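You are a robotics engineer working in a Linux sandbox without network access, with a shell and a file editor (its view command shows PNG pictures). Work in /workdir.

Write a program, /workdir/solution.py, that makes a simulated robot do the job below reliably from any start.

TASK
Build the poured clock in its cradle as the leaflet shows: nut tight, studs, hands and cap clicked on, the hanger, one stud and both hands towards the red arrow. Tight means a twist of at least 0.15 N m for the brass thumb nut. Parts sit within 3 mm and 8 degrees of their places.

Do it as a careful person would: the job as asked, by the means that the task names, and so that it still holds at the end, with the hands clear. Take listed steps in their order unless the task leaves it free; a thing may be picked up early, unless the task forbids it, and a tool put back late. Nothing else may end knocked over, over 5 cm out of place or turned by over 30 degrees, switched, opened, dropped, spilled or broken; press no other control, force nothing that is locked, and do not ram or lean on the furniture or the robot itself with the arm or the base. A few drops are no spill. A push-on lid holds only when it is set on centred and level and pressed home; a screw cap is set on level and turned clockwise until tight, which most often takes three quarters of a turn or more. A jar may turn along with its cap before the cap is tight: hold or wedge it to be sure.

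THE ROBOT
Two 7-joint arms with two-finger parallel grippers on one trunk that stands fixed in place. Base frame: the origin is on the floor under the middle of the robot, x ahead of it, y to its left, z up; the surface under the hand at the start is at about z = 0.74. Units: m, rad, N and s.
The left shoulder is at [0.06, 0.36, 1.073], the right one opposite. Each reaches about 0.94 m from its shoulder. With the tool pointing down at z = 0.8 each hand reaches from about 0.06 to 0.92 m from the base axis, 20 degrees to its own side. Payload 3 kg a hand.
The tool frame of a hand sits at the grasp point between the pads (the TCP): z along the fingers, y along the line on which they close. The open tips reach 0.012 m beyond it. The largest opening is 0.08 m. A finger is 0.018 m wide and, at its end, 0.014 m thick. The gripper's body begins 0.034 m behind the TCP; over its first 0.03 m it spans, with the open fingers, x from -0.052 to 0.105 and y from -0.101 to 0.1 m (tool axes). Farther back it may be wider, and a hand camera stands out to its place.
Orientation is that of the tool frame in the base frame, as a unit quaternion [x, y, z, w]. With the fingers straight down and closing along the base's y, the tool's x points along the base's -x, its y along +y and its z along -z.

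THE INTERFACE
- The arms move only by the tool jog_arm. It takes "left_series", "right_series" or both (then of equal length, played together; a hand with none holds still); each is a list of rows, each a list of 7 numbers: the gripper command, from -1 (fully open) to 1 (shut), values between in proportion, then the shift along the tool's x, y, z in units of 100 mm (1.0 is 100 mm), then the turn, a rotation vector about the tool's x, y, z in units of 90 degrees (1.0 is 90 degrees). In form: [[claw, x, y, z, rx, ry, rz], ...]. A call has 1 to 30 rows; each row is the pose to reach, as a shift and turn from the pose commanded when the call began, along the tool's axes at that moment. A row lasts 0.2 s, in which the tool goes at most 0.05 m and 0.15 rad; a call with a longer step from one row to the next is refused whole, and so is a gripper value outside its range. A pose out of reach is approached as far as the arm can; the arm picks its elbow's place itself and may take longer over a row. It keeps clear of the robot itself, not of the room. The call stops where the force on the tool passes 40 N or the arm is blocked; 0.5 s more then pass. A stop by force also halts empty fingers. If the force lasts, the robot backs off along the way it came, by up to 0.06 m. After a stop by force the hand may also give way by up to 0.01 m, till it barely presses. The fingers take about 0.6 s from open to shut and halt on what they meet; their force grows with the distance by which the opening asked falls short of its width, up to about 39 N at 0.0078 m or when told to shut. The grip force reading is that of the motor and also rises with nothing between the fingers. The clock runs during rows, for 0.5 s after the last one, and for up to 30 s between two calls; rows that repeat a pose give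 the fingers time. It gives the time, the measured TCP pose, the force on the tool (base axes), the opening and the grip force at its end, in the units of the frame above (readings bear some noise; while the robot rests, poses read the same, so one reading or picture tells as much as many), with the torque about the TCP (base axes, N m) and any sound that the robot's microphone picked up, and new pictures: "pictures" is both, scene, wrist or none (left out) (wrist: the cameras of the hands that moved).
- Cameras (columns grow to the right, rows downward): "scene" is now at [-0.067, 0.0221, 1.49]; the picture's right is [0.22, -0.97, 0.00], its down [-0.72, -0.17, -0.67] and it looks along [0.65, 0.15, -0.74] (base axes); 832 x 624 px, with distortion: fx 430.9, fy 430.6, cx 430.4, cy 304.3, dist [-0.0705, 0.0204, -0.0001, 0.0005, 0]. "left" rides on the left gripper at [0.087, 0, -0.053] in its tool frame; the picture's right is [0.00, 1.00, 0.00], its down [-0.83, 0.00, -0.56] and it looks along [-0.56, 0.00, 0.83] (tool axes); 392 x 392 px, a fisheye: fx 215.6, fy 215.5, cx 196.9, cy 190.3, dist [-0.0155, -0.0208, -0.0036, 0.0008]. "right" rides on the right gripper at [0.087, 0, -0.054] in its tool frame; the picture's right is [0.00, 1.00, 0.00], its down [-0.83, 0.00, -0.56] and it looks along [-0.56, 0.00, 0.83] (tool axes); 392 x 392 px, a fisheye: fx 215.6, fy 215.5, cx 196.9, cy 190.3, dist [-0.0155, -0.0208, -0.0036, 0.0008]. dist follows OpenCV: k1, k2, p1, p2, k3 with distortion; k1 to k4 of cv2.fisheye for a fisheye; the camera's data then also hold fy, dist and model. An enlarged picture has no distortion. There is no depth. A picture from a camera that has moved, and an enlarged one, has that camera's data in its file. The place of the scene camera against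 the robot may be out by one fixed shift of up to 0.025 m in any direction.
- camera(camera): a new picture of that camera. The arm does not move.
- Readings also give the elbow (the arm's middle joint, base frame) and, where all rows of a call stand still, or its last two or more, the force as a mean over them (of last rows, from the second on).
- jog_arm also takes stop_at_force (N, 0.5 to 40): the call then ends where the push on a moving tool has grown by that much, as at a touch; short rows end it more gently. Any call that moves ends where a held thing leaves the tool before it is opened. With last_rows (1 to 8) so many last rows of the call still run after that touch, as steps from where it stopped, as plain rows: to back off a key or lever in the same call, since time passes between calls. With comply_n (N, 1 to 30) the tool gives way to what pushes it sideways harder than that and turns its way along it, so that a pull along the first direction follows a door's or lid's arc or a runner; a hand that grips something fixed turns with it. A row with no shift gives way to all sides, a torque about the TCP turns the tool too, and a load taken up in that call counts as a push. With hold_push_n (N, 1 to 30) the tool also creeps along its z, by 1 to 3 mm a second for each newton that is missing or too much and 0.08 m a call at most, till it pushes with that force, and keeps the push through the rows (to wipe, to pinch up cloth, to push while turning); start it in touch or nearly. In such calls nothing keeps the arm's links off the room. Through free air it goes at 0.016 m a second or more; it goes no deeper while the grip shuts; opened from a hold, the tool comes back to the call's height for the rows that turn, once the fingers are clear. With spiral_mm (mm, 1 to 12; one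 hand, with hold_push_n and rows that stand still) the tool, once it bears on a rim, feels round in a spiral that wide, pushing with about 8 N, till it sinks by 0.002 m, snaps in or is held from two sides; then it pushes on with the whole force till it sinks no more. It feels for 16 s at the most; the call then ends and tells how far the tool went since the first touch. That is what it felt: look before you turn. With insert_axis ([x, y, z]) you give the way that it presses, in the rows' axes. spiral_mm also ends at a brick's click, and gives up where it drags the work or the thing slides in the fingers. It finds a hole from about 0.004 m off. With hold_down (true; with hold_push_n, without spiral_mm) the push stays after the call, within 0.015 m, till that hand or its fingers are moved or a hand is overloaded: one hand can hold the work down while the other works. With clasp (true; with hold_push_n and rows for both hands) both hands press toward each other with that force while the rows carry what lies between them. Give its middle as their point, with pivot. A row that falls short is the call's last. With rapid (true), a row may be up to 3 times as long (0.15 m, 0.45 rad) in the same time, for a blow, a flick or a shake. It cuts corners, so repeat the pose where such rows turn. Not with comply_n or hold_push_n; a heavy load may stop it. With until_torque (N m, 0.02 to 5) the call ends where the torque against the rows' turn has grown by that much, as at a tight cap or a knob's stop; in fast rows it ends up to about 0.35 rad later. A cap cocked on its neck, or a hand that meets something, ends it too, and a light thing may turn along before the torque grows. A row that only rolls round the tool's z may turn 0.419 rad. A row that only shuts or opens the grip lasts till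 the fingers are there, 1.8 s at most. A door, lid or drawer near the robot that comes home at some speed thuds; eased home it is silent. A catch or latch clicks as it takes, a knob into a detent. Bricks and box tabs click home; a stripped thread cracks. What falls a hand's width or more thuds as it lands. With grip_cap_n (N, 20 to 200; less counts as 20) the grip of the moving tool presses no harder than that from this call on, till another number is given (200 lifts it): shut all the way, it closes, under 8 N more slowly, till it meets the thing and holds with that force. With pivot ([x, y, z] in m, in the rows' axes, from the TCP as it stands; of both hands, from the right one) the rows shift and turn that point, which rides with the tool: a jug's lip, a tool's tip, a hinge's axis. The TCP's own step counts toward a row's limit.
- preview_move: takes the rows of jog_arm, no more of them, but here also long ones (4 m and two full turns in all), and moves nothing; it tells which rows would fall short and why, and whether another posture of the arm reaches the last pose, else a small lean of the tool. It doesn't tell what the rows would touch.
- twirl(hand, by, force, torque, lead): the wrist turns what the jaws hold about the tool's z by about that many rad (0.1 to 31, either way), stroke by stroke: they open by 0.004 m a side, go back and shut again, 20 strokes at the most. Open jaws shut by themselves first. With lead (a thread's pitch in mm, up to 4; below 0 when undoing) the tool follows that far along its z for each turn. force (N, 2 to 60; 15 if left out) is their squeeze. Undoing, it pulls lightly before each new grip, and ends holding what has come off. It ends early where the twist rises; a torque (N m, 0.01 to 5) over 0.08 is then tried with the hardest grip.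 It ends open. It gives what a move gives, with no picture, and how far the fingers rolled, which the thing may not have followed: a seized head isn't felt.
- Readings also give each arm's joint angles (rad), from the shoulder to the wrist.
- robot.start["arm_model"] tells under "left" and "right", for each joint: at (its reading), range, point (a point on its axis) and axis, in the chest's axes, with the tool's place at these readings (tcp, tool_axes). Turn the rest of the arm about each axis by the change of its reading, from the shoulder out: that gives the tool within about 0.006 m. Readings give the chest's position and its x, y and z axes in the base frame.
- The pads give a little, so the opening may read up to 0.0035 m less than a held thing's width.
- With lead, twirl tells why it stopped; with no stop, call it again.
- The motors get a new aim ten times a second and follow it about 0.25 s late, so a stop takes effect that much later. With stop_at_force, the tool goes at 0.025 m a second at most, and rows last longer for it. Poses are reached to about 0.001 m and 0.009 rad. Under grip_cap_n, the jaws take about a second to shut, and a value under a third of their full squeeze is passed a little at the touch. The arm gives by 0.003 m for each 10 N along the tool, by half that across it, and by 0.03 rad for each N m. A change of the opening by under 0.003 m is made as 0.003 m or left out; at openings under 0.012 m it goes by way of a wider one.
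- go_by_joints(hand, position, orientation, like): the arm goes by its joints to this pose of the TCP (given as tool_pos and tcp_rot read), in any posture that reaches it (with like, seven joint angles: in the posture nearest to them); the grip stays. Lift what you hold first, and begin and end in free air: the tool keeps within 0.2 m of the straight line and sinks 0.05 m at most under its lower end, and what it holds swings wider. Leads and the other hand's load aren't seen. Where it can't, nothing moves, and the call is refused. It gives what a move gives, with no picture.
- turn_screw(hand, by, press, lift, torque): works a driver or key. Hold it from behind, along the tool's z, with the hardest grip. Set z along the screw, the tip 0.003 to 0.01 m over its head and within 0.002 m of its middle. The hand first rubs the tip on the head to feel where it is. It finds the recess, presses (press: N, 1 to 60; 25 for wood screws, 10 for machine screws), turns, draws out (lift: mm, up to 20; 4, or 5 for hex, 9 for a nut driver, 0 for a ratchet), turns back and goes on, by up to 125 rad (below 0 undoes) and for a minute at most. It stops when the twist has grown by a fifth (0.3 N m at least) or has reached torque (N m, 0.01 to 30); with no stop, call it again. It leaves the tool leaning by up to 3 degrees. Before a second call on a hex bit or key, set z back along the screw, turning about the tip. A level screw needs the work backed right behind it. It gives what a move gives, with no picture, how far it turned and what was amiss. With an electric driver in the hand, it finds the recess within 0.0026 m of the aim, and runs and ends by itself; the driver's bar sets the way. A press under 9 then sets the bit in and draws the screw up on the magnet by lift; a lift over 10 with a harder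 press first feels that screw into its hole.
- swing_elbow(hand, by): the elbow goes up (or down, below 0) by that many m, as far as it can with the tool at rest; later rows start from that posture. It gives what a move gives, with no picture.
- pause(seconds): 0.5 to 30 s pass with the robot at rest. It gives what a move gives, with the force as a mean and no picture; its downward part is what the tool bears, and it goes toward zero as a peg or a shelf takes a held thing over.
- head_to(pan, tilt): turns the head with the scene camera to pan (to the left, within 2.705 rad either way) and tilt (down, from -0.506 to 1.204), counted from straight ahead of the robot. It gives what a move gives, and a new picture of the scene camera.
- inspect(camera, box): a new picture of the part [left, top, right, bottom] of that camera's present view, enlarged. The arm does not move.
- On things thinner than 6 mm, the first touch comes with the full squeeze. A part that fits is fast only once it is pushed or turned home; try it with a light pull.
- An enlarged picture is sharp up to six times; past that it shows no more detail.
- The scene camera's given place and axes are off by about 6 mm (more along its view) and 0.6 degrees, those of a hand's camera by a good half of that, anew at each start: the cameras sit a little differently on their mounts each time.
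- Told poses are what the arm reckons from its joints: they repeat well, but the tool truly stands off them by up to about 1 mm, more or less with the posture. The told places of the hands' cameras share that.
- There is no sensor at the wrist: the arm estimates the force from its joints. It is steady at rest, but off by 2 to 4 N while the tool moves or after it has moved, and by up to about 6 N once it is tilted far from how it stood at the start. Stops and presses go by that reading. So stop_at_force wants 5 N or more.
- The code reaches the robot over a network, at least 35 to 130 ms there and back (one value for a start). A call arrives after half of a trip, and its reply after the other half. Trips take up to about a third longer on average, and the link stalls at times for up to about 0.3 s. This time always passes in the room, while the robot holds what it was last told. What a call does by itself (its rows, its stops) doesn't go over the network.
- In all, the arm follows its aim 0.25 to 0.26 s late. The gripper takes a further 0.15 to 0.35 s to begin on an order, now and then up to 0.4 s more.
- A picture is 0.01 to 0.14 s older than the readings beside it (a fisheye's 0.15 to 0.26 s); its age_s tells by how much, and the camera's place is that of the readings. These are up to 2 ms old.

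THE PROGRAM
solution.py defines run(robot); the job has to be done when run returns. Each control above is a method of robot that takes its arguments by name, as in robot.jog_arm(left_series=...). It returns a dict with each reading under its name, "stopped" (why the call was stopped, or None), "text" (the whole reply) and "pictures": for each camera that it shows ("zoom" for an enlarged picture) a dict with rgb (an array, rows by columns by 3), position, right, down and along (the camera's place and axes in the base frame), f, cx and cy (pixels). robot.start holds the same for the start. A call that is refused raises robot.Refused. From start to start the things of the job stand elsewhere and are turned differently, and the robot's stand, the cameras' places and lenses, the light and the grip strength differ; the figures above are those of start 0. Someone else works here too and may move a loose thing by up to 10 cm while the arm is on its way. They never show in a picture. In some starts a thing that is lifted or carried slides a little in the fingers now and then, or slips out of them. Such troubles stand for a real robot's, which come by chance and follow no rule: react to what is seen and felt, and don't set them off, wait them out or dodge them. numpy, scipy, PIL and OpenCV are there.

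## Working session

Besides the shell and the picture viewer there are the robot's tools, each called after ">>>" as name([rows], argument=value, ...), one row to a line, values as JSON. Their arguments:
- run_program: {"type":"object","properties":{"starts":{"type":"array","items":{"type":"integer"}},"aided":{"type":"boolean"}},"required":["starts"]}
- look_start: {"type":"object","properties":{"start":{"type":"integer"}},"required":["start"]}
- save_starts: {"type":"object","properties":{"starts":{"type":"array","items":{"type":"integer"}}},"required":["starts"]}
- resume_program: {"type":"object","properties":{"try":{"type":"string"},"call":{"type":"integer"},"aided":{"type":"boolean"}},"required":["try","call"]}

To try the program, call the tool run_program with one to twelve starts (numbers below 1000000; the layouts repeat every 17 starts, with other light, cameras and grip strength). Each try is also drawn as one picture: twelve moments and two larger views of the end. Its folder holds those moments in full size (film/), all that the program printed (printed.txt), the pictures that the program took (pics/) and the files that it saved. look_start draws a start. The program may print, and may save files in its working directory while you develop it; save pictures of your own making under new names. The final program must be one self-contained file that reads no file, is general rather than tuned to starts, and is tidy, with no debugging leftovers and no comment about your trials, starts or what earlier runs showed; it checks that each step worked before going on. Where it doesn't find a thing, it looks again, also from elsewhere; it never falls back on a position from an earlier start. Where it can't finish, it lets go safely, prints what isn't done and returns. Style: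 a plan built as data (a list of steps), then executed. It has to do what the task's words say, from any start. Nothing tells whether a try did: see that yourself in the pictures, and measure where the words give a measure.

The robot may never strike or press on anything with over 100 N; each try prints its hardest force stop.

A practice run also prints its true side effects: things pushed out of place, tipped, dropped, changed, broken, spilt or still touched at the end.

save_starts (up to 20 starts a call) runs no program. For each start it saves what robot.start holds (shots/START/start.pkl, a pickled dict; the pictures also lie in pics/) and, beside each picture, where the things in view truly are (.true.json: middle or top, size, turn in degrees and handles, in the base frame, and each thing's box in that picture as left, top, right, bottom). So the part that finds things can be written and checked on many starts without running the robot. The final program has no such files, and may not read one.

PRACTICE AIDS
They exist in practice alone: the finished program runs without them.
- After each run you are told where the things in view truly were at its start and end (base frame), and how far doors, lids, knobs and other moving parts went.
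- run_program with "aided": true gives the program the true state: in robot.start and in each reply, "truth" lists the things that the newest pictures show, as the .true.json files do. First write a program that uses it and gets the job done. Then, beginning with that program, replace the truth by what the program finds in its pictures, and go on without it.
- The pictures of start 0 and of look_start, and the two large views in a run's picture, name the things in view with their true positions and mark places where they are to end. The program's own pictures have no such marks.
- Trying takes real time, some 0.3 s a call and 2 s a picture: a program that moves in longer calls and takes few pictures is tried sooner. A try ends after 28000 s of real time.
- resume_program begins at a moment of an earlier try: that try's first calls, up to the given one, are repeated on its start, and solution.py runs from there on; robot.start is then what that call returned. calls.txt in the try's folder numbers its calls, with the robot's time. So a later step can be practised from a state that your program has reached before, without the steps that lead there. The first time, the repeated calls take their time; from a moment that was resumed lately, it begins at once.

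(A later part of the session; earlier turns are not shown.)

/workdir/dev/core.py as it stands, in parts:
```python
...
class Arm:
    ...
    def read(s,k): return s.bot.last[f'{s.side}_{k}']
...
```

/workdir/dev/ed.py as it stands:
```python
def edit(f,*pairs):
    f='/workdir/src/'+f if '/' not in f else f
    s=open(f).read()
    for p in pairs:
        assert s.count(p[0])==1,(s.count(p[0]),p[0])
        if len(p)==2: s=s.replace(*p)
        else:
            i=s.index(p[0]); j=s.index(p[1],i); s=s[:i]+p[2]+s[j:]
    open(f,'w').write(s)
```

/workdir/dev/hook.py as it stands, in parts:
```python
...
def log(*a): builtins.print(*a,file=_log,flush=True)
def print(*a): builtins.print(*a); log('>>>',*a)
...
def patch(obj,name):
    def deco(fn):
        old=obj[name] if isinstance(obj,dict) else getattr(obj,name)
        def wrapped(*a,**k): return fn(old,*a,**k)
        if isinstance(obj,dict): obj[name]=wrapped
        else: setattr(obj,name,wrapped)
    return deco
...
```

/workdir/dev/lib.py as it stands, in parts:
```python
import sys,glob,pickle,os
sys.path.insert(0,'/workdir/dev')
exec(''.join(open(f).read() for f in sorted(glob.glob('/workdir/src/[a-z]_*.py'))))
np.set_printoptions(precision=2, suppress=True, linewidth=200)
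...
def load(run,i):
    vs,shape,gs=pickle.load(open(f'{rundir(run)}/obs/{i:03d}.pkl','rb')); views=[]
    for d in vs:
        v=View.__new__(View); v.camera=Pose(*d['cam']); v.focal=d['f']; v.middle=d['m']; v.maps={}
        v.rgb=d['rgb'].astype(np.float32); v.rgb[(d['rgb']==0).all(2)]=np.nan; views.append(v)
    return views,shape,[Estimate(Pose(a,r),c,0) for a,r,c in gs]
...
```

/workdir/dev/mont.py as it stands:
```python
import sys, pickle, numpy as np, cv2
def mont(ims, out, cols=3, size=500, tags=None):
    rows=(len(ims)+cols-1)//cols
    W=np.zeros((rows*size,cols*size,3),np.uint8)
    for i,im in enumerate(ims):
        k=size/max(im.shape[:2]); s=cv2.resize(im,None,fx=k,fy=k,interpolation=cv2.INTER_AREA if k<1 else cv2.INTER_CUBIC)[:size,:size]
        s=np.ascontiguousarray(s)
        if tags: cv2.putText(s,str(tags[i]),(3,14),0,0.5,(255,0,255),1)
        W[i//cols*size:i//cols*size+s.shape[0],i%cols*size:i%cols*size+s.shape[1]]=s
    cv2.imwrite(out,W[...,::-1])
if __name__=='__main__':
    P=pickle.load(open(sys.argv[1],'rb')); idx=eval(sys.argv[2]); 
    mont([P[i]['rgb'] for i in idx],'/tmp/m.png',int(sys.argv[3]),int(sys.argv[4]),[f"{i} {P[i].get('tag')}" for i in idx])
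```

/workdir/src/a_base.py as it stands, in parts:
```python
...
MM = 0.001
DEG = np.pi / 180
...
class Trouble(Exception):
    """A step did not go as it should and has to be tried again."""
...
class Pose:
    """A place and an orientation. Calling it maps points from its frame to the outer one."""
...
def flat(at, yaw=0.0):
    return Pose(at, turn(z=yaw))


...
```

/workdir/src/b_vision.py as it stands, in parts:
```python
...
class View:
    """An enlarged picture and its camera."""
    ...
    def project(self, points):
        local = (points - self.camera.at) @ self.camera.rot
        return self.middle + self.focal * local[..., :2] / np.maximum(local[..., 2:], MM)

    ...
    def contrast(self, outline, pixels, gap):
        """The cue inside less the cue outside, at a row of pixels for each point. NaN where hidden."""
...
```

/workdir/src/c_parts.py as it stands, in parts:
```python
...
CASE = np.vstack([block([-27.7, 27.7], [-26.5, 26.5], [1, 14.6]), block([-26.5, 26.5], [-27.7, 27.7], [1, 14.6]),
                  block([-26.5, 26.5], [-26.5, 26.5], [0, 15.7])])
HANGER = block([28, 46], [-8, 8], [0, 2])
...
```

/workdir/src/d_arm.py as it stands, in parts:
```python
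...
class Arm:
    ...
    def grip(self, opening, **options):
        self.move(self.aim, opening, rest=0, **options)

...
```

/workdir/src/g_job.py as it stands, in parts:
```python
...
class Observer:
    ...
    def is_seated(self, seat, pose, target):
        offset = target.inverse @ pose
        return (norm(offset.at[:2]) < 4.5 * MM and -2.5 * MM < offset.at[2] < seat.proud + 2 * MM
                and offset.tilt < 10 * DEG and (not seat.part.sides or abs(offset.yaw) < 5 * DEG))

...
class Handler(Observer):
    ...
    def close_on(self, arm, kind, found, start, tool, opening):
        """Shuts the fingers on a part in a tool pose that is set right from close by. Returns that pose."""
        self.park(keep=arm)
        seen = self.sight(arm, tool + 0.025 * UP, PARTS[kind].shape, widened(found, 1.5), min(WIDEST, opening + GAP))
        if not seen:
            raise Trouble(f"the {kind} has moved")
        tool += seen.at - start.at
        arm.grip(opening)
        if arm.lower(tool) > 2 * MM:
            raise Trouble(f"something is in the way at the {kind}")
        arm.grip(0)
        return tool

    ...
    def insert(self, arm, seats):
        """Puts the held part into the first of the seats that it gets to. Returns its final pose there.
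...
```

View /tmp/m.png

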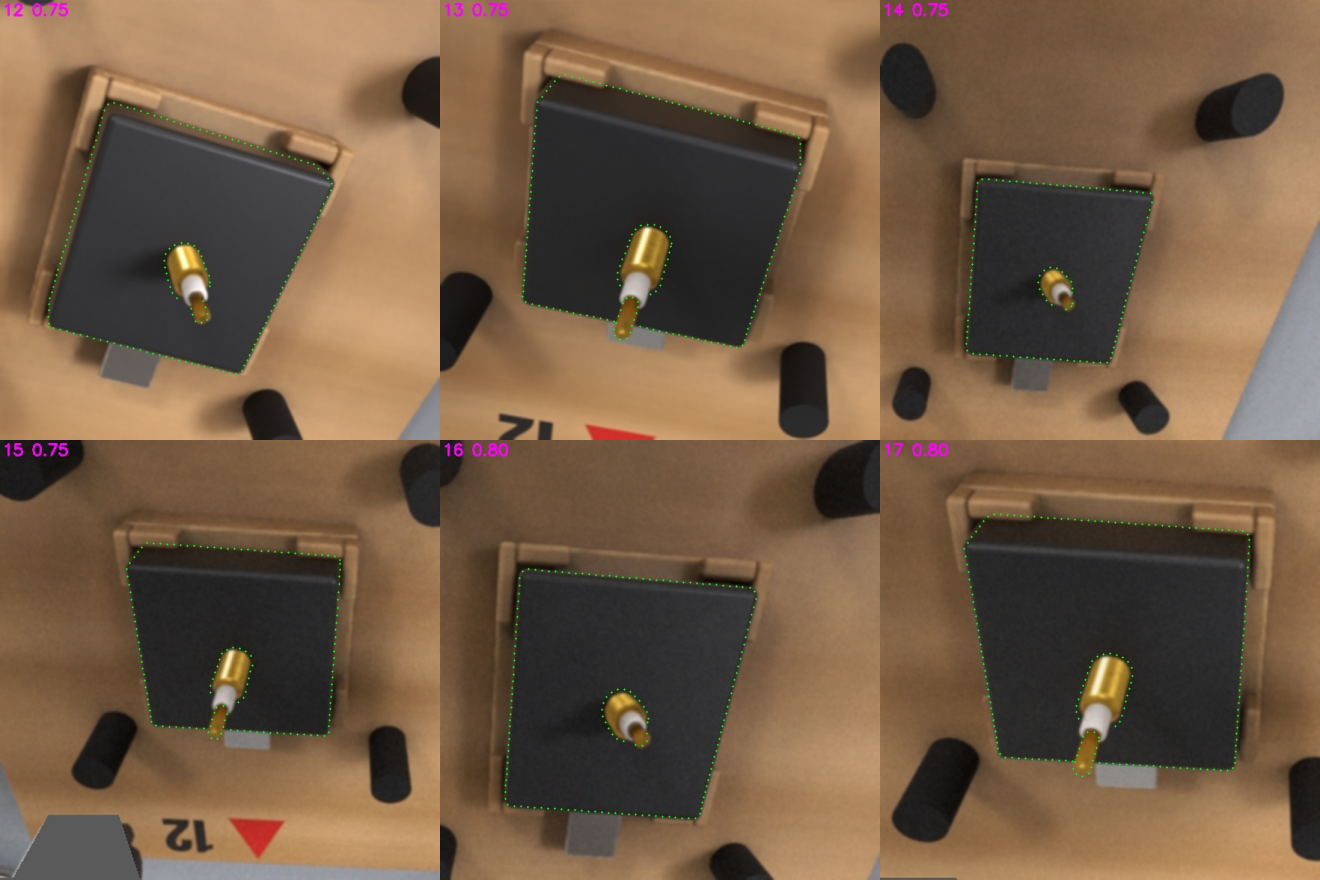

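```bash
cd /workdir; sed -n 1,30p dev/lib.py; cat > dev/t37.py <<'E'
import sys,glob,re,pickle; sys.path.insert(0,'/workdir/dev')
exec(''.join(open(f).read() for f in sorted(glob.glob('/workdir/src/[a-z]_*.py'))))
def views_of(f):
    vs,shape,g=pickle.load(open(f,'rb')); out=[]
    for v in vs:
        V=View.__new__(View); V.camera=Pose(*v['cam']); V.focal=v['f']; V.middle=v['m']; V.rgb=v['rgb'].astype(np.float32); V.rgb[v['rgb'].max(2)==0]=np.nan; V.maps={}; out.append(V)
    return out,shape
def clar(views,pose,cue,cap):
    clarity = []
    for view in views:
        outline = view.outline([(cue, HANGER), (None, CASE * [1.08, 1.08, 1])], pose, 3)
        pixels = view.project(outline.points)[:, None] + np.arange(-3, 4)[:, None] * outline.normals[:, None]
        clarity.extend(np.minimum(np.ptp(np.nan_to_num(view.contrast(outline, pixels, 1)), axis=1), cap))
    return np.sum(clarity) / (len(clarity) + 20)
R=[]
for f in sorted(glob.glob('runs/04[57]*/log.txt')+glob.glob('runs/05[146]*/log.txt')):
    for l in open(f):
        if '=== step 2' in l: break
        m=re.match(r'\s+obs(\d+) \S*identify\S* s(\S+) \[(.*?)\] yaw (\S+) tilt (\S+) .*movement\[.*?\]y(-?\d+)t(\d+)',l)
        if not m or float(m[2])<0.6 or float(m[5])>3: continue
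        views,shape=views_of(f.replace('log.txt',f'obs/{int(m[1]):03d}.pkl'))
        if len(shape)!=4 or shape[0][0]!='dark': continue
        at=np.array(m[3].split(),float)*MM; yaw=float(m[4])*DEG; true=float(m[6])*DEG
        yaw+=np.round((true-yaw)/(90*DEG))*90*DEG
        R.append((f.split('/')[1]+':'+m[1],np.array([[clar(views,flat(at,yaw+k*90*DEG),c,0.1) for k in range(4)] for c in('dark','brass','blue')])))
print(len(R))
for name,w in (('dark',(1,0,0)),('brass',(0,1,0)),('both',(1,1,0)),('dark+blue',(1,0,1))):
    ratio=sorted((round(float((s:=np.array(w)@c)[0]/s[1:].max()),2),n) for n,c in R); print(name,ratio[:5],np.median([r for r,_ in ratio]))
E
python3 dev/t37.py
```

```text
import sys,glob,pickle,os
sys.path.insert(0,'/workdir/dev')
exec(''.join(open(f).read() for f in sorted(glob.glob('/workdir/src/[a-z]_*.py'))))
np.set_printoptions(precision=2, suppress=True, linewidth=200)
from mont import mont
def rundir(s): return sorted(glob.glob('/workdir/runs/*'+s))[-1]
def load(run,i):
    vs,shape,gs=pickle.load(open(f'{rundir(run)}/obs/{i:03d}.pkl','rb')); views=[]
    for d in vs:
        v=View.__new__(View); v.camera=Pose(*d['cam']); v.focal=d['f']; v.middle=d['m']; v.maps={}
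        v.rgb=d['rgb'].astype(np.float32); v.rgb[(d['rgb']==0).all(2)]=np.nan; views.append(v)
    return views,shape,[Estimate(Pose(a,r),c,0) for a,r,c in gs]
def ps(p): return f"{(p.at*1000).round(1)} yaw {p.yaw/DEG:.1f} tilt {p.tilt/DEG:.1f}"
def draw(view,shape,pose,tag='',margin=8,size=600,spacing=5):
    px=view.project(pose(points_of(shape))); m=margin*MM/view.pixel_size(pose.at)
    c=(px.min(0)+px.max(0))/2; h=np.ptp(px,axis=0).max()/2+m; k=size/(2*h)
    M=np.array([[k,0,size/2-k*c[0]],[0,k,size/2-k*c[1]]])
    im=cv2.warpAffine(np.nan_to_num(view.rgb,nan=90).clip(0,255).astype(np.uint8),M,(size,size),flags=cv2.INTER_CUBIC)
    for p in view.project(view.outline(shape,pose,spacing).points):
        q=M@[*p,1]
        if abs(q).max()<3000: cv2.circle(im,tuple(q.round().astype(int).tolist()),1,(0,255,0),-1)
    cv2.putText(im,tag,(3,20),0,0.7,(255,0,255),2); return im
def tune(make,p0,cases,step=0.3,rounds=3):
    """cases: list of (views,guess). coordinate search on mean squared edge offsets"""
    def score(p):
        sh=make(*p); t=0
        for views,g in cases:
            e=g
            for v in views: e=observe(v,sh,e)
            for v in views:
96
dark [(2.05, '054_start154:8'), (2.26, '047_start15:4'), (2.42, '054_start168:4'), (2.86, '056_start219:4'), (3.52, '056_start222:14')] 6.49
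brass [(0.52, '054_start154:8'), (0.74, '054_start160:8'), (1.15, '047_start15:4'), (1.25, '056_start219:4'), (1.42, '054_start168:4')] 5.335
both [(1.17, '054_start154:8'), (1.66, '047_start15:4'), (1.78, '054_start160:8'), (1.88, '054_start168:4'), (2.0, '056_start219:4')] 5.75
dark+blue [(1.16, '054_start154:8'), (1.59, '047_start15:4'), (1.82, '054_start168:4'), (2.17, '056_start219:4'), (2.19, '054_start160:8')] 6.39
```

```bash
cd /workdir; python3 - <<'E'
import sys; sys.path.insert(0,'/workdir/dev')
from ed import edit
edit('g_job.py',
('''-2.5 * MM < offset.at[2] < seat.proud''','''-4 * MM < offset.at[2] < seat.proud'''),
('''            raise Trouble(f"something is in the way at the {kind}")
        arm.grip(0)
''','''            raise Trouble(f"something is in the way at the {kind}")
        arm.grip(0, touching=True)
'''))
E
dev/lg 056_start215 8 8 | grep ident | head -2 | cut -c1-100; sed -n '/=== step 9 /,$p' runs/056_start215/log.txt | grep -n "park\|survey\|>>>" | head -8 | cut -c1-100
cat > /tmp/x.py <<'E'
@patch(_Job,'carry_out')
def _(old,self,step):
    self.perches={'yellow hand':flat([0.6216,-0.185,0.757],0),'white hand':flat([0.6216,-0.2445,0.757],0)}
    return old(self,step)
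E
EXTRA=/tmp/x.py dev/mk 10 7 056_start215 9
```

```text
 obs91 fitted<identify s0.94 [621.8 -184.5 757.3] y0.3 t0.1 d[2,2.6 0.3] || yellow[640, -185, 759]y0
2:540 1143s travel<park l [ 341.   500.7 1010.1] hd 15 ln -0 rl -0 F[ 1. -1. -1.] w30.3   J[-0.3 -0.
3:541 1144s travel<park l [ 341.2  500.6 1010. ] hd 15 ln -0 rl -0 F[ 1. -1. -1.] w30.3   J[-0.3 -0.
4:   survey fac:[640 102] stu:[624 172],[698 104],[632 30],[558 97] yel:[633 101] whi:[624 -247] cap
22:>>> white hand clicked on, to the arrow: the white hand has slipped out of the fingers
25:562 1182s travel<park r [ 340.  -500.1 1010.4] hd -15 ln -0 rl 0 F[-2. -1.  2.] w9.9   J[-0.3 -0.
26:563 1183s travel<park r [ 340.1 -500.1 1010.3] hd -15 ln -0 rl 0 F[-2. -1.  2.] w9.9   J[-0.3 -0.
27:   survey fac:[639 102] stu:[624 171],[632 30],[558 97],[698 104] yel:[632 100] whi:[629 -199] ca
43:>>> white hand clicked on, to the arrow: something is in the way at the white hand
=== step 9 at call 539 real 1200s: white hand clicked on, to the arrow
```

>>> resume_program(try="056_start215", call=563, aided=true)

```text
start 215: the program ran to its end; ended at 1582 s after 200 calls; force stops 0; side effects: none; picture: runs/058_start215/film.png
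truly, at the start (base frame, m): clock cradle middle [0.649, 0.102, 0.763], turned -85.0 degrees; black clock movement middle [0.545, 0.289, 0.773], turned -170.0 degrees; poured clock face middle [0.709, 0.389, 0.782], turned -84.0 degrees; brass thumb nut middle [0.524, -0.13, 0.749], turned 75.0 degrees; brass hour stud middle [0.71, -0.155, 0.756], turned 13.0 degrees; brass hour stud middle [0.822, -0.264, 0.756], turned -55.0 degrees; brass hour stud middle [0.679, -0.396, 0.746], turned -4.0 degrees; brass hour stud middle [0.705, -0.298, 0.756], turned -17.0 degrees; short yellow hand middle [0.64, -0.185, 0.759], turned -90.0 degrees; long white hand middle [0.649, -0.245, 0.759], turned -90.0 degrees; red centre cap middle [0.787, -0.351, 0.753], turned 172.0 degrees; clock hand board middle [0.678, -0.25, 0.749], turned -90.0 degrees; clock face board middle [0.659, 0.384, 0.759], turned -84.0 degrees; clock leaflet middle [0.942, 0.06, 0.873], turned -90.0 degrees
truly, at the end (base frame, m): clock cradle middle [0.649, 0.102, 0.763], turned -85.0 degrees; black clock movement middle [0.642, 0.101, 0.794], turned -85.0 degrees; poured clock face middle [0.633, 0.101, 0.789], turned -87.0 degrees; brass thumb nut middle [0.633, 0.1, 0.796], turned 92.0 degrees; brass hour stud middle [0.636, 0.03, 0.794], turned -99.0 degrees; brass hour stud middle [0.562, 0.097, 0.794], turned 30.0 degrees; brass hour stud middle [0.629, 0.172, 0.794], turned -132.0 degrees; brass hour stud middle [0.704, 0.105, 0.794], turned 14.0 degrees; short yellow hand middle [0.651, 0.102, 0.805], turned -84.0 degrees; long white hand middle [0.66, 0.102, 0.811], turned -86.0 degrees; red centre cap middle [0.633, 0.1, 0.818], turned 33.0 degrees; clock face board middle [0.659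, 0.384, 0.759], turned -84.0 degrees
white hand clicked on, to the arrow: something is in the way at the white hand
The clock is built.
```

```bash
cd /workdir; dev/lg 058_start215 9 9 | grep "ident\|route\|>>>\|lower<\|obs.*sight" | grep -v "lower<press" | cut -c1-140 | head -44
```

```text
 obs0 fitted<identify s0.87 [633.6 -200.2 752.7] y0.1 t4.4 d[3.9 0.1 -4.3] || white[661, -200, 751]y0t0 cap[787, -351, 753]y-98t0
 route 0.5s none
 route 1.4s none
 route 6.0s none
 obs2 spot<sight s0.80 [634.5 -200.6 750.3] y0.3 t5.1 d[1,0.5 -2.4] || white[661, -200, 751]y0t0 cap[787, -351, 753]y-98t0
 obs3 spot<sight s0.75 [634.2 -200.8 749.9] y0.0 t3.1 d[0.4 0.2 0.4] || white[661, -200, 751]y0t0 cap[787, -351, 753]y-98t0
554 1218s lower<close_on r [663,-205.1 767.7] hd 105 ln 0 rl 0 F[-3,-1,2] w76.2 
555 1220s lower<close_on r [662.9 -205.4 761.2] hd 105 ln 0 rl 0 F[-2,-1,3] w76.2 TOUCH
>>> white hand clicked on, to the arrow: something is in the way at the white hand
 obs4 fitted<identify s0.90 [633.9 -200.5 750.1] y0.4 t0.2 d[4.2 0.9 -6.9] || white[661, -200, 751]y0t0 cap[788, -351, 753]y-98t0
 route 0.5s none
 route 1.4s none
 route 6.4s none
 obs6 spot<sight s0.89 [634.1 -200,749.8] y0.3 t0.8 d[0.2 0.5 0.2] || white[661, -200, 751]y0t0 cap[788, -351, 753]y-98t0
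 obs7 spot<sight s0.78 [634.1 -200.2 749,] y0.3 t0.7 d[0,0.2 0.9] || white[661, -200, 751]y0t0 cap[788, -351, 753]y-98t0
572 1260s lower<close_on r [662.7 -204.8 768.8] hd 105 ln 0 rl 0 F[-3,-2,2] w76.2 
573 1262s lower<close_on r [663,-204.7 761.5] hd 105 ln 0 rl 0 F[-1,-3,3] w76.2 TOUCH
577 1276s lower<set_aside r [440.4 -26.8 757.5] hd 46 ln 0 rl 0 F[-1,-2,1] w6.5 
578 1278s lower<set_aside r [440.7 -26.3 752.5] hd 46 ln 0 rl 0 F[-1,-2,3] w6.5 
 obs8 fitted<identify s0.92 [468.5 1.3 741.3] y-134.7 t0.0 d[4.3 0.6 -6.7] || white[449, -17, 742]y-135t0 stud[562, 98, 794]y120t0
 route 0.4s left cost 1.72 mid [0,0,11] pick [468.5 1.3 753,] hd -135 ln 0 rl 0 place [634.5 101.8 822.5] hd 5 ln 0 rl 0
 obs10 spot<sight s0.82 [468.2 1.2 740.7] y-134.8 t0.7 d[0.3 0.1 0.5] || white[449, -17, 742]y-135t0 stud[562, 98, 794]y120t0
 obs11 spot<sight s0.89 [468.1 1.4 740.2] y-134.9 t0.4 d[0.1 0.2 0.5] || white[449, -17, 742]y-135t0 stud[562, 98, 794]y120t0
600 1331s lower<close_on l [468.4 1.3 761.6] hd -135 ln 0 rl 0 F[-1,0,1] w26.5 
601 1333s lower<close_on l [468.2 1.7 753.5] hd -135 ln 0 rl 0 F[0,-2,1] w26.5 
 obs13 spot<sight s0.89 [633.9 100.1 808.2] y5.8 t0.0 d[0.6 -1.7 0.1] || nut[634, 101, 796]y-178t0 movement[643, 102, 794]y5t0
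 obs15 spot<sight s0.71 [633.6 100.8 809,] y5.8 t0.0 d[0.2 0.7 0.9] || nut[634, 101, 796]y-178t0 movement[643, 102, 794]y5t0
609 1347s lower<insert l [633.5 100.9 823.3] hd 5 ln 0 rl 0 F[0,0,0] w14.6 TOUCH
```

```bash
cd /workdir; dev/mk 10
```

```text
(no output)
```

>>> run_program(starts=[212,221,224,225,226,227,228,229,230,231,232,233], aided=true)

```text
start 212: the program ran to its end; ended at 1161 s after 504 calls; force stops 0; side effects: none; picture: runs/059_start212/film.png
truly, at the start (base frame, m): clock cradle middle [0.756, 0.108, 0.763], turned -14.0 degrees; black clock movement middle [0.503, 0.332, 0.768], turned 131.0 degrees; poured clock face middle [0.745, 0.414, 0.782], turned -96.0 degrees; brass thumb nut middle [0.592, -0.137, 0.753], turned -121.0 degrees; short yellow hand middle [0.681, -0.125, 0.759], turned -89.0 degrees; long white hand middle [0.691, -0.184, 0.759], turned -89.0 degrees; clock hand board middle [0.72, -0.189, 0.749], turned -89.0 degrees; clock face board middle [0.695, 0.419, 0.759], turned -96.0 degrees
truly, at the end (base frame, m): clock cradle middle [0.756, 0.107, 0.763], turned -14.0 degrees; black clock movement middle [0.753, 0.102, 0.794], turned -14.0 degrees; poured clock face middle [0.752, 0.094, 0.789], turned -105.0 degrees; brass thumb nut middle [0.751, 0.093, 0.796], turned -112.0 degrees; brass hour stud middle [0.82, 0.075, 0.794], turned 0.0 degrees; brass hour stud middle [0.733, 0.025, 0.794], turned -93.0 degrees; brass hour stud middle [0.77, 0.162, 0.794], turned 62.0 degrees; brass hour stud middle [0.683, 0.112, 0.794], turned -164.0 degrees; short yellow hand middle [0.757, 0.11, 0.805], turned -18.0 degrees; long white hand middle [0.759, 0.119, 0.811], turned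 -16.0 degrees; red centre cap middle [0.751, 0.093, 0.818], turned 168.0 degrees
The clock is built.

start 221: the program ran to its end; ended at 1196 s after 597 calls; force stops 0; side effects: none; picture: runs/059_start221/film.png
truly, at the start (base frame, m): clock cradle middle [0.697, 0.156, 0.763], turned 82.0 degrees; black clock movement middle [0.519, 0.473, 0.773], turned 141.0 degrees; poured clock face middle [0.715, 0.483, 0.782], turned -91.0 degrees; brass thumb nut middle [0.518, -0.181, 0.749], turned -162.0 degrees; brass hour stud middle [0.682, -0.274, 0.747], turned 53.0 degrees; brass hour stud middle [0.643, -0.219, 0.756], turned 173.0 degrees; brass hour stud middle [0.749, -0.214, 0.756], turned 124.0 degrees; brass hour stud middle [0.65, -0.114, 0.756], turned -118.0 degrees; short yellow hand middle [0.64, -0.085, 0.759], turned -90.0 degrees; long white hand middle [0.649, -0.145, 0.759], turned -90.0 degrees; red centre cap middle [0.696, -0.203, 0.753], turned -131.0 degrees; clock hand board middle [0.678, -0.15, 0.749], turned -90.0 degrees; clock face board middle [0.665, 0.485, 0.759], turned -91.0 degrees; clock leaflet middle [0.946, 0.095, 0.873], turned -89.0 degrees
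truly, at the end (base frame, m): clock cradle middle [0.697, 0.156, 0.763], turned 82.0 degrees; black clock movement middle [0.703, 0.155, 0.794], turned 82.0 degrees; poured clock face middle [0.711, 0.154, 0.789], turned -100.0 degrees; brass thumb nut middle [0.712, 0.154, 0.796], turned 155.0 degrees; brass hour stud middle [0.699, 0.084, 0.794], turned -3.0 degrees; brass hour stud middle [0.723, 0.224, 0.794], turned -146.0 degrees; brass hour stud middle [0.641, 0.166, 0.794], turned 146.0 degrees; brass hour stud middle [0.781, 0.142, 0.794], turned -67.0 degrees; short yellow hand middle [0.694, 0.156, 0.805], turned 82.0 degrees; long white hand middle [0.685, 0.157, 0.811], turned 84.0 degrees; red centre cap middle [0.712, 0.154, 0.818], turned -108.0 degrees; clock face board middle [0.665, 0.485, 0.759], turned -91.0 degrees
The clock is built.

start 224: the program ran to its end; ended at 1446 s after 812 calls; force stops 0; side effects: none; picture: runs/059_start224/film.png
truly, at the start (base frame, m): clock cradle middle [0.678, 0.0, 0.763], turned -90.0 degrees; black clock movement middle [0.503, 0.188, 0.769], turned 115.0 degrees; poured clock face middle [0.728, 0.3, 0.782], turned -90.0 degrees; brass thumb nut middle [0.567, -0.256, 0.753], turned 158.0 degrees; brass hour stud middle [0.761, -0.281, 0.756], turned -11.0 degrees; brass hour stud middle [0.815, -0.264, 0.756], turned -17.0 degrees; brass hour stud middle [0.695, -0.299, 0.756], turned 93.0 degrees; brass hour stud middle [0.683, -0.198, 0.756], turned -173.0 degrees; short yellow hand middle [0.633, -0.233, 0.759], turned -98.0 degrees; long white hand middle [0.634, -0.294, 0.759], turned -98.0 degrees; red centre cap middle [0.735, -0.32, 0.753], turned -162.0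 degrees; clock hand board middle [0.662, -0.303, 0.749], turned -98.0 degrees; clock face board middle [0.678, 0.3, 0.759], turned -90.0 degrees; clock leaflet middle [0.947, 0.016, 0.873], turned -89.0 degrees
truly, at the end (base frame, m): clock cradle middle [0.679, 0.0, 0.763], turned -90.0 degrees; black clock movement middle [0.673, 0.0, 0.794], turned -90.0 degrees; poured clock face middle [0.663, -0.001, 0.789], turned -94.0 degrees; brass thumb nut middle [0.664, 0.0, 0.796], turned 157.0 degrees; brass hour stud middle [0.659, -0.071, 0.794], turned 13.0 degrees; brass hour stud middle [0.592, 0.004, 0.794], turned 11.0 degrees; brass hour stud middle [0.668, 0.07, 0.794], turned 135.0 degrees; brass hour stud middle [0.734, -0.005, 0.794], turned -166.0 degrees; short yellow hand middle [0.682, -0.001, 0.805], turned -91.0 degrees; long white hand middle [0.691, 0.0, 0.811], turned -90.0 degrees; red centre cap middle [0.664, 0.0, 0.818], turned -133.0 degrees
movement into the nest, hanger to the arrow: the movement does not go into its place
movement into the nest, hanger to the arrow: the movement has slipped out of the fingers
The clock is built.

start 225: the program ran to its end; ended at 1377 s after 609 calls; force stops 0; side effects: none; picture: runs/059_start225/film.png
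truly, at the start (base frame, m): clock cradle middle [0.694, 0.036, 0.763], turned 104.0 degrees; black clock movement middle [0.513, 0.298, 0.773], turned 48.0 degrees; poured clock face middle [0.676, 0.331, 0.782], turned -97.0 degrees; brass thumb nut middle [0.397, -0.166, 0.744], turned -25.0 degrees; brass hour stud middle [0.739, -0.278, 0.756], turned 111.0 degrees; brass hour stud middle [0.671, -0.357, 0.756], turned -138.0 degrees; brass hour stud middle [0.824, -0.305, 0.756], turned 127.0 degrees; brass hour stud middle [0.711, -0.239, 0.756], turned 102.0 degrees; short yellow hand middle [0.64, -0.185, 0.759], turned -90.0 degrees; long white hand middle [0.649, -0.245, 0.759], turned -90.0 degrees; red centre cap middle [0.686, -0.169, 0.753], turned -86.0 degrees; clock face board middle [0.627, 0.337, 0.759], turned -97.0 degrees; clock hand board middle [0.678, -0.25, 0.749], turned -90.0 degrees; clock leaflet middle [0.947, 0.043, 0.873], turned -90.0 degrees
truly, at the end (base frame, m): clock cradle middle [0.695, 0.037, 0.763], turned 104.0 degrees; black clock movement middle [0.701, 0.038, 0.794], turned 104.0 degrees; poured clock face middle [0.709, 0.04, 0.789], turned -79.0 degrees; brass thumb nut middle [0.71, 0.04, 0.796], turned -5.0 degrees; brass hour stud middle [0.696, 0.109, 0.794], turned 151.0 degrees; brass hour stud middle [0.779, 0.053, 0.794], turned -109.0 degrees; brass hour stud middle [0.64, 0.026, 0.794], turned 158.0 degrees; brass hour stud middle [0.723, -0.03, 0.794], turned 147.0 degrees; short yellow hand middle [0.693, 0.035, 0.805], turned 105.0 degrees; long white hand middle [0.684, 0.033, 0.811], turned 104.0 degrees; red centre cap middle [0.71, 0.04, 0.818], turned -133.0 degrees; clock face board middle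 [0.627, 0.337, 0.759], turned -97.0 degrees
nut tight, a stud hole to the arrow: the nut has slipped out of the fingers
first stud clicked in: the stud has moved
third stud clicked in: the stud has slipped out of the fingers
white hand clicked on, to the arrow: the white hand and its place are not seen where they were
white hand clicked on, to the arrow: the white hand and its place are not seen where they were
The clock is built.

start 226: the program ran to its end; ended at 410 s after 179 calls; force stops 0; side effects: none; picture: runs/059_start226/film.png
truly, at the start (base frame, m): clock cradle middle [0.747, 0.002, 0.763], turned 0.0 degrees; black clock movement middle [0.568, 0.279, 0.772], turned -101.0 degrees; poured clock face middle [0.774, 0.276, 0.782], turned -89.0 degrees; brass thumb nut middle [0.564, -0.25, 0.749], turned 13.0 degrees; brass hour stud middle [0.8, -0.332, 0.756], turned -164.0 degrees; brass hour stud middle [0.782, -0.253, 0.756], turned 176.0 degrees; brass hour stud middle [0.666, -0.212, 0.756], turned -35.0 degrees; brass hour stud middle [0.791, -0.406, 0.756], turned -45.0 degrees; short yellow hand middle [0.686, -0.243, 0.759], turned -92.0 degrees; long white hand middle [0.693, -0.303, 0.759], turned -92.0 degrees; clock face board middle [0.724, 0.274, 0.759], turned -89.0 degrees; clock hand board middle [0.721, -0.309, 0.749], turned -92.0 degrees
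truly, at the end (base frame, m): clock cradle middle [0.747, 0.002, 0.763], turned 0.0 degrees; black clock movement middle [0.747, -0.004, 0.794], turned 0.0 degrees; poured clock face middle [0.747, -0.013, 0.789], turned -101.0 degrees; brass thumb nut middle [0.747, -0.013, 0.801], turned 9.0 degrees; brass hour stud middle [0.8, -0.332, 0.756], turned -164.0 degrees; brass hour stud middle [0.782, -0.253, 0.756], turned 176.0 degrees; brass hour stud middle [0.666, -0.212, 0.756], turned -35.0 degrees; brass hour stud middle [0.791, -0.406, 0.756], turned -45.0 degrees; short yellow hand middle [0.686, -0.243, 0.759], turned -92.0 degrees; long white hand middle [0.693, -0.303, 0.759], turned -92.0 degrees
nut tight, a stud hole to the arrow: the nut has slipped out of the fingers
nut tight, a stud hole to the arrow: the nut is not where it was seen
nut tight, a stud hole to the arrow: the nut is not where it was seen
nut tight, a stud hole to the arrow: the nut is not where it was seen
nut tight, a stud hole to the arrow: the nut is not where it was seen
nut tight, a stud hole to the arrow: the nut is not where it was seen
nut tight, a stud hole to the arrow: the nut is not where it was seen
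Not done: nut tight, a stud hole to the arrow; first stud clicked in; second stud clicked in; third stud clicked in; fourth stud clicked in; yellow hand clicked on, to the arrow; white hand clicked on, to the arrow; cap clicked on

start 227: the program ran to its end; ended at 1066 s after 478 calls; force stops 0; side effects: none; picture: runs/059_start227/film.png
truly, at the start (base frame, m): clock cradle middle [0.686, -0.07, 0.763], turned 90.0 degrees; black clock movement middle [0.54, 0.273, 0.773], turned 166.0 degrees; poured clock face middle [0.701, 0.333, 0.782], turned -100.0 degrees; brass thumb nut middle [0.395, -0.247, 0.744], turned -66.0 degrees; brass hour stud middle [0.842, -0.362, 0.746], turned 92.0 degrees; brass hour stud middle [0.738, -0.201, 0.756], turned -161.0 degrees; brass hour stud middle [0.752, -0.285, 0.756], turned 69.0 degrees; brass hour stud middle [0.785, -0.42, 0.747], turned -42.0 degrees; short yellow hand middle [0.64, -0.235, 0.759], turned -90.0 degrees; long white hand middle [0.649, -0.295, 0.759], turned -90.0 degrees; red centre cap middle [0.724, -0.281, 0.753], turned -14.0 degrees; clock face board middle [0.651, 0.342, 0.759], turned -100.0 degrees; clock hand board middle [0.678, -0.3, 0.749], turned -90.0 degrees; clock leaflet middle [0.95, 0.007, 0.873], turned -90.0 degrees
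truly, at the end (base frame, m): clock cradle middle [0.687, -0.07, 0.763], turned 90.0 degrees; black clock movement middle [0.692, -0.07, 0.794], turned 91.0 degrees; poured clock face middle [0.702, -0.07, 0.789], turned -92.0 degrees; brass thumb nut middle [0.701, -0.07, 0.796], turned -68.0 degrees; brass hour stud middle [0.631, -0.067, 0.794], turned -160.0 degrees; brass hour stud middle [0.773, -0.073, 0.794], turned 165.0 degrees; brass hour stud middle [0.705, 0.001, 0.794], turned 101.0 degrees; brass hour stud middle [0.699, -0.141, 0.794], turned -120.0 degrees; short yellow hand middle [0.683, -0.07, 0.805], turned 89.0 degrees; long white hand middle [0.674, -0.07, 0.811], turned 91.0 degrees; red centre cap middle [0.701, -0.07, 0.818], turned 17.0 degrees; clock face board middle [0.651, 0.342, 0.759], turned -100.0 degrees
The clock is built.

start 228: the program ran to its end; ended at 1276 s after 499 calls; force stops 0; side effects: none; picture: runs/059_start228/film.png
truly, at the start (base frame, m): clock cradle middle [0.641, 0.084, 0.763], turned -114.0 degrees; black clock movement middle [0.35, 0.275, 0.764], turned 46.0 degrees; poured clock face middle [0.728, 0.35, 0.782], turned -90.0 degrees; brass thumb nut middle [0.545, -0.333, 0.753], turned 19.0 degrees; brass hour stud middle [0.719, -0.198, 0.756], turned 24.0 degrees; brass hour stud middle [0.757, -0.333, 0.756], turned 119.0 degrees; brass hour stud middle [0.645, -0.149, 0.756], turned -38.0 degrees; brass hour stud middle [0.789, -0.35, 0.756], turned 89.0 degrees; short yellow hand middle [0.637, -0.178, 0.759], turned -92.0 degrees; long white hand middle [0.645, -0.238, 0.759], turned -92.0 degrees; red centre cap middle [0.634, -0.287, 0.753], turned 179.0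 degrees; clock hand board middle [0.673, -0.244, 0.749], turned -92.0 degrees; clock face board middle [0.678, 0.35, 0.759], turned -90.0 degrees
truly, at the end (base frame, m): clock cradle middle [0.641, 0.083, 0.763], turned -114.0 degrees; black clock movement middle [0.636, 0.086, 0.794], turned -113.0 degrees; poured clock face middle [0.627, 0.088, 0.789], turned -113.0 degrees; brass thumb nut middle [0.627, 0.089, 0.796], turned 46.0 degrees; brass hour stud middle [0.655, 0.154, 0.794], turned -24.0 degrees; brass hour stud middle [0.599, 0.023, 0.794], turned 139.0 degrees; brass hour stud middle [0.692, 0.06, 0.794], turned -76.0 degrees; brass hour stud middle [0.562, 0.116, 0.794], turned 38.0 degrees; short yellow hand middle [0.644, 0.082, 0.805], turned -114.0 degrees; long white hand middle [0.652, 0.078, 0.811], turned -113.0 degrees; red centre cap middle [0.584, -0.008, 0.746], turned -48.0 degrees
cap clicked on: the cap has slipped out of the fingers
cap clicked on: there is no room for the fingers
cap clicked on: there is no room for the fingers
cap clicked on: there is no room for the fingers
cap clicked on: there is no room for the fingers
cap clicked on: there is no room for the fingers
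cap clicked on: there is no room for the fingers
Not done: cap clicked on

start 229: the program ran to its end; ended at 1362 s after 595 calls; force stops 0; side effects: none; picture: runs/059_start229/film.png
truly, at the start (base frame, m): clock cradle middle [0.756, 0.108, 0.763], turned -14.0 degrees; black clock movement middle [0.503, 0.332, 0.768], turned 131.0 degrees; poured clock face middle [0.745, 0.414, 0.782], turned -96.0 degrees; brass thumb nut middle [0.592, -0.136, 0.753], turned -121.0 degrees; brass hour stud middle [0.701, -0.089, 0.756], turned -61.0 degrees; brass hour stud middle [0.863, -0.103, 0.756], turned -124.0 degrees; brass hour stud middle [0.781, -0.284, 0.756], turned 47.0 degrees; brass hour stud middle [0.898, -0.134, 0.747], turned 165.0 degrees; short yellow hand middle [0.681, -0.124, 0.759], turned -89.0 degrees; long white hand middle [0.691, -0.184, 0.759], turned -89.0 degrees; red centre cap middle [0.752, -0.148, 0.753], turned 152.0 degrees; clock hand board middle [0.72, -0.189, 0.749], turned -89.0 degrees; clock face board middle [0.695, 0.42, 0.759], turned -96.0 degrees
truly, at the end (base frame, m): clock cradle middle [0.756, 0.108, 0.763], turned -14.0 degrees; black clock movement middle [0.753, 0.102, 0.794], turned -14.0 degrees; poured clock face middle [0.752, 0.093, 0.789], turned -104.0 degrees; brass thumb nut middle [0.751, 0.093, 0.796], turned -102.0 degrees; brass hour stud middle [0.821, 0.075, 0.794], turned 0.0 degrees; brass hour stud middle [0.734, 0.024, 0.794], turned -93.0 degrees; brass hour stud middle [0.77, 0.162, 0.794], turned 76.0 degrees; brass hour stud middle [0.683, 0.111, 0.794], turned 91.0 degrees; short yellow hand middle [0.756, 0.11, 0.805], turned -15.0 degrees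; long white hand middle [0.758, 0.119, 0.811], turned -14.0 degrees; red centre cap middle [0.729, -0.012, 0.747], turned -135.0 degrees
movement into the nest, hanger to the arrow: the movement is not where it was seen
fourth stud clicked in: the stud has slipped out of the fingers
cap clicked on: the cap has slipped out of the fingers
cap clicked on: the cap is not where it was seen
cap clicked on: the cap is not where it was seen
cap clicked on: the cap is not where it was seen
cap clicked on: the cap has moved
cap clicked on: the cap has moved
cap clicked on: the cap is not where it was seen
Not done: cap clicked on

start 230: the program ran to its end; ended at 1216 s after 540 calls; force stops 0; side effects: none; picture: runs/059_start230/film.png
truly, at the start (base frame, m): clock cradle middle [0.697, -0.055, 0.763], turned 77.0 degrees; black clock movement middle [0.531, 0.182, 0.773], turned 7.0 degrees; poured clock face middle [0.728, 0.261, 0.782], turned -89.0 degrees; brass thumb nut middle [0.527, -0.252, 0.753], turned -3.0 degrees; brass hour stud middle [0.692, -0.357, 0.756], turned -123.0 degrees; brass hour stud middle [0.738, -0.37, 0.756], turned 172.0 degrees; brass hour stud middle [0.683, -0.323, 0.756], turned 32.0 degrees; short yellow hand middle [0.627, -0.297, 0.759], turned -93.0 degrees; long white hand middle [0.633, -0.357, 0.759], turned -93.0 degrees; red centre cap middle [0.745, -0.337, 0.753], turned -70.0 degrees; clock hand board middle [0.661, -0.364, 0.749], turned -93.0 degrees
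truly, at the end (base frame, m): clock cradle middle [0.698, -0.055, 0.763], turned 77.0 degrees; black clock movement middle [0.704, -0.057, 0.794], turned 76.0 degrees; poured clock face middle [0.714, -0.059, 0.789], turned -105.0 degrees; brass thumb nut middle [0.713, -0.059, 0.796], turned -4.0 degrees; brass hour stud middle [0.733, 0.01, 0.794], turned -90.0 degrees; brass hour stud middle [0.695, -0.127, 0.794], turned 143.0 degrees; brass hour stud middle [0.645, -0.04, 0.794], turned 151.0 degrees; short yellow hand middle [0.695, -0.055, 0.805], turned 77.0 degrees; long white hand middle [0.687, -0.053, 0.811], turned 76.0 degrees; red centre cap middle [0.713, -0.059, 0.818], turned -40.0 degrees; clock hand board middle [0.661, -0.364, 0.749], turned -93.0 degrees
third stud clicked in: the stud has moved
The clock is built.

start 231: the program ran to its end; ended at 1313 s after 609 calls; force stops 0; side effects: none; picture: runs/059_start231/film.png
truly, at the start (base frame, m): clock cradle middle [0.638, 0.122, 0.763], turned -5.0 degrees; black clock movement middle [0.562, 0.411, 0.77], turned 97.0 degrees; poured clock face middle [0.781, 0.493, 0.782], turned -91.0 degrees; brass thumb nut middle [0.529, -0.141, 0.753], turned -79.0 degrees; brass hour stud middle [0.62, -0.19, 0.756], turned -174.0 degrees; brass hour stud middle [0.7, -0.062, 0.756], turned -64.0 degrees; brass hour stud middle [0.745, -0.128, 0.756], turned 147.0 degrees; short yellow hand middle [0.64, -0.085, 0.759], turned -90.0 degrees; long white hand middle [0.649, -0.145, 0.759], turned -90.0 degrees; red centre cap middle [0.712, -0.209, 0.753], turned -26.0 degrees; clock hand board middle [0.678, -0.15, 0.749], turned -90.0 degrees
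truly, at the end (base frame, m): clock cradle middle [0.638, 0.122, 0.763], turned -5.0 degrees; black clock movement middle [0.637, 0.116, 0.794], turned -6.0 degrees; poured clock face middle [0.636, 0.107, 0.789], turned -98.0 degrees; brass thumb nut middle [0.636, 0.107, 0.796], turned -84.0 degrees; brass hour stud middle [0.706, 0.097, 0.794], turned -152.0 degrees; brass hour stud middle [0.646, 0.177, 0.794], turned -60.0 degrees; brass hour stud middle [0.626, 0.037, 0.794], turned 170.0 degrees; brass hour stud middle [0.566, 0.117, 0.794], turned -99.0 degrees; short yellow hand middle [0.638, 0.125, 0.805], turned -6.0 degrees; long white hand middle [0.639, 0.134, 0.811], turned -6.0 degrees; red centre cap middle [0.636, 0.107, 0.818], turned -2.0 degrees
movement into the nest, hanger to the arrow: the movement is not where it was seen
white hand clicked on, to the arrow: the white hand is not where it was seen
white hand clicked on, to the arrow: the white hand has moved
The clock is built.

start 232: the program ran to its end; ended at 1016 s after 449 calls; force stops 0; side effects: none; picture: runs/059_start232/film.png
truly, at the start (base frame, m): clock cradle middle [0.649, 0.102, 0.763], turned -85.0 degrees; black clock movement middle [0.545, 0.289, 0.773], turned -170.0 degrees; poured clock face middle [0.709, 0.389, 0.782], turned -84.0 degrees; brass thumb nut middle [0.524, -0.13, 0.749], turned 75.0 degrees; short yellow hand middle [0.64, -0.185, 0.759], turned -90.0 degrees; long white hand middle [0.649, -0.245, 0.759], turned -90.0 degrees; clock hand board middle [0.678, -0.25, 0.749], turned -90.0 degrees; clock face board middle [0.659, 0.384, 0.759], turned -84.0 degrees
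truly, at the end (base frame, m): clock cradle middle [0.649, 0.102, 0.763], turned -85.0 degrees; black clock movement middle [0.643, 0.102, 0.794], turned -85.0 degrees; poured clock face middle [0.634, 0.101, 0.789], turned -86.0 degrees; brass thumb nut middle [0.634, 0.101, 0.796], turned 90.0 degrees; brass hour stud middle [0.705, 0.105, 0.794], turned 27.0 degrees; brass hour stud middle [0.563, 0.096, 0.794], turned -2.0 degrees; brass hour stud middle [0.638, 0.03, 0.794], turned 16.0 degrees; short yellow hand middle [0.652, 0.102, 0.805], turned -85.0 degrees; long white hand middle [0.661, 0.103, 0.811], turned -86.0 degrees; red centre cap middle [0.634, 0.101, 0.818], turned 114.0 degrees; clock face board middle [0.659, 0.384, 0.759], turned -84.0 degrees
The clock is built.

start 233: the program ran to its end; ended at 1016 s after 456 calls; force stops 0; side effects: none; picture: runs/059_start233/film.png
truly, at the start (base frame, m): clock cradle middle [0.728, 0.0, 0.763], turned -90.0 degrees; black clock movement middle [0.472, 0.232, 0.768], turned 122.0 degrees; poured clock face middle [0.727, 0.294, 0.782], turned -102.0 degrees; brass thumb nut middle [0.548, -0.191, 0.744], turned -34.0 degrees; short yellow hand middle [0.69, -0.235, 0.759], turned -90.0 degrees; long white hand middle [0.699, -0.295, 0.759], turned -90.0 degrees; clock hand board middle [0.728, -0.3, 0.749], turned -90.0 degrees; clock face board middle [0.679, 0.304, 0.759], turned -102.0 degrees
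truly, at the end (base frame, m): clock cradle middle [0.728, 0.0, 0.763], turned -90.0 degrees; black clock movement middle [0.722, 0.0, 0.794], turned -90.0 degrees; poured clock face middle [0.713, 0.001, 0.789], turned -88.0 degrees; brass thumb nut middle [0.713, 0.0, 0.796], turned -36.0 degrees; brass hour stud middle [0.71, 0.072, 0.794], turned -38.0 degrees; brass hour stud middle [0.715, -0.07, 0.794], turned -14.0 degrees; brass hour stud middle [0.642, -0.002, 0.794], turned -168.0 degrees; brass hour stud middle [0.784, 0.004, 0.794], turned 163.0 degrees; short yellow hand middle [0.731, 0.001, 0.805], turned -89.0 degrees; long white hand middle [0.74, 0.001, 0.811], turned -89.0 degrees; red centre cap middle [0.713, 0.0, 0.818], turned -48.0 degrees
The clock is built.
```

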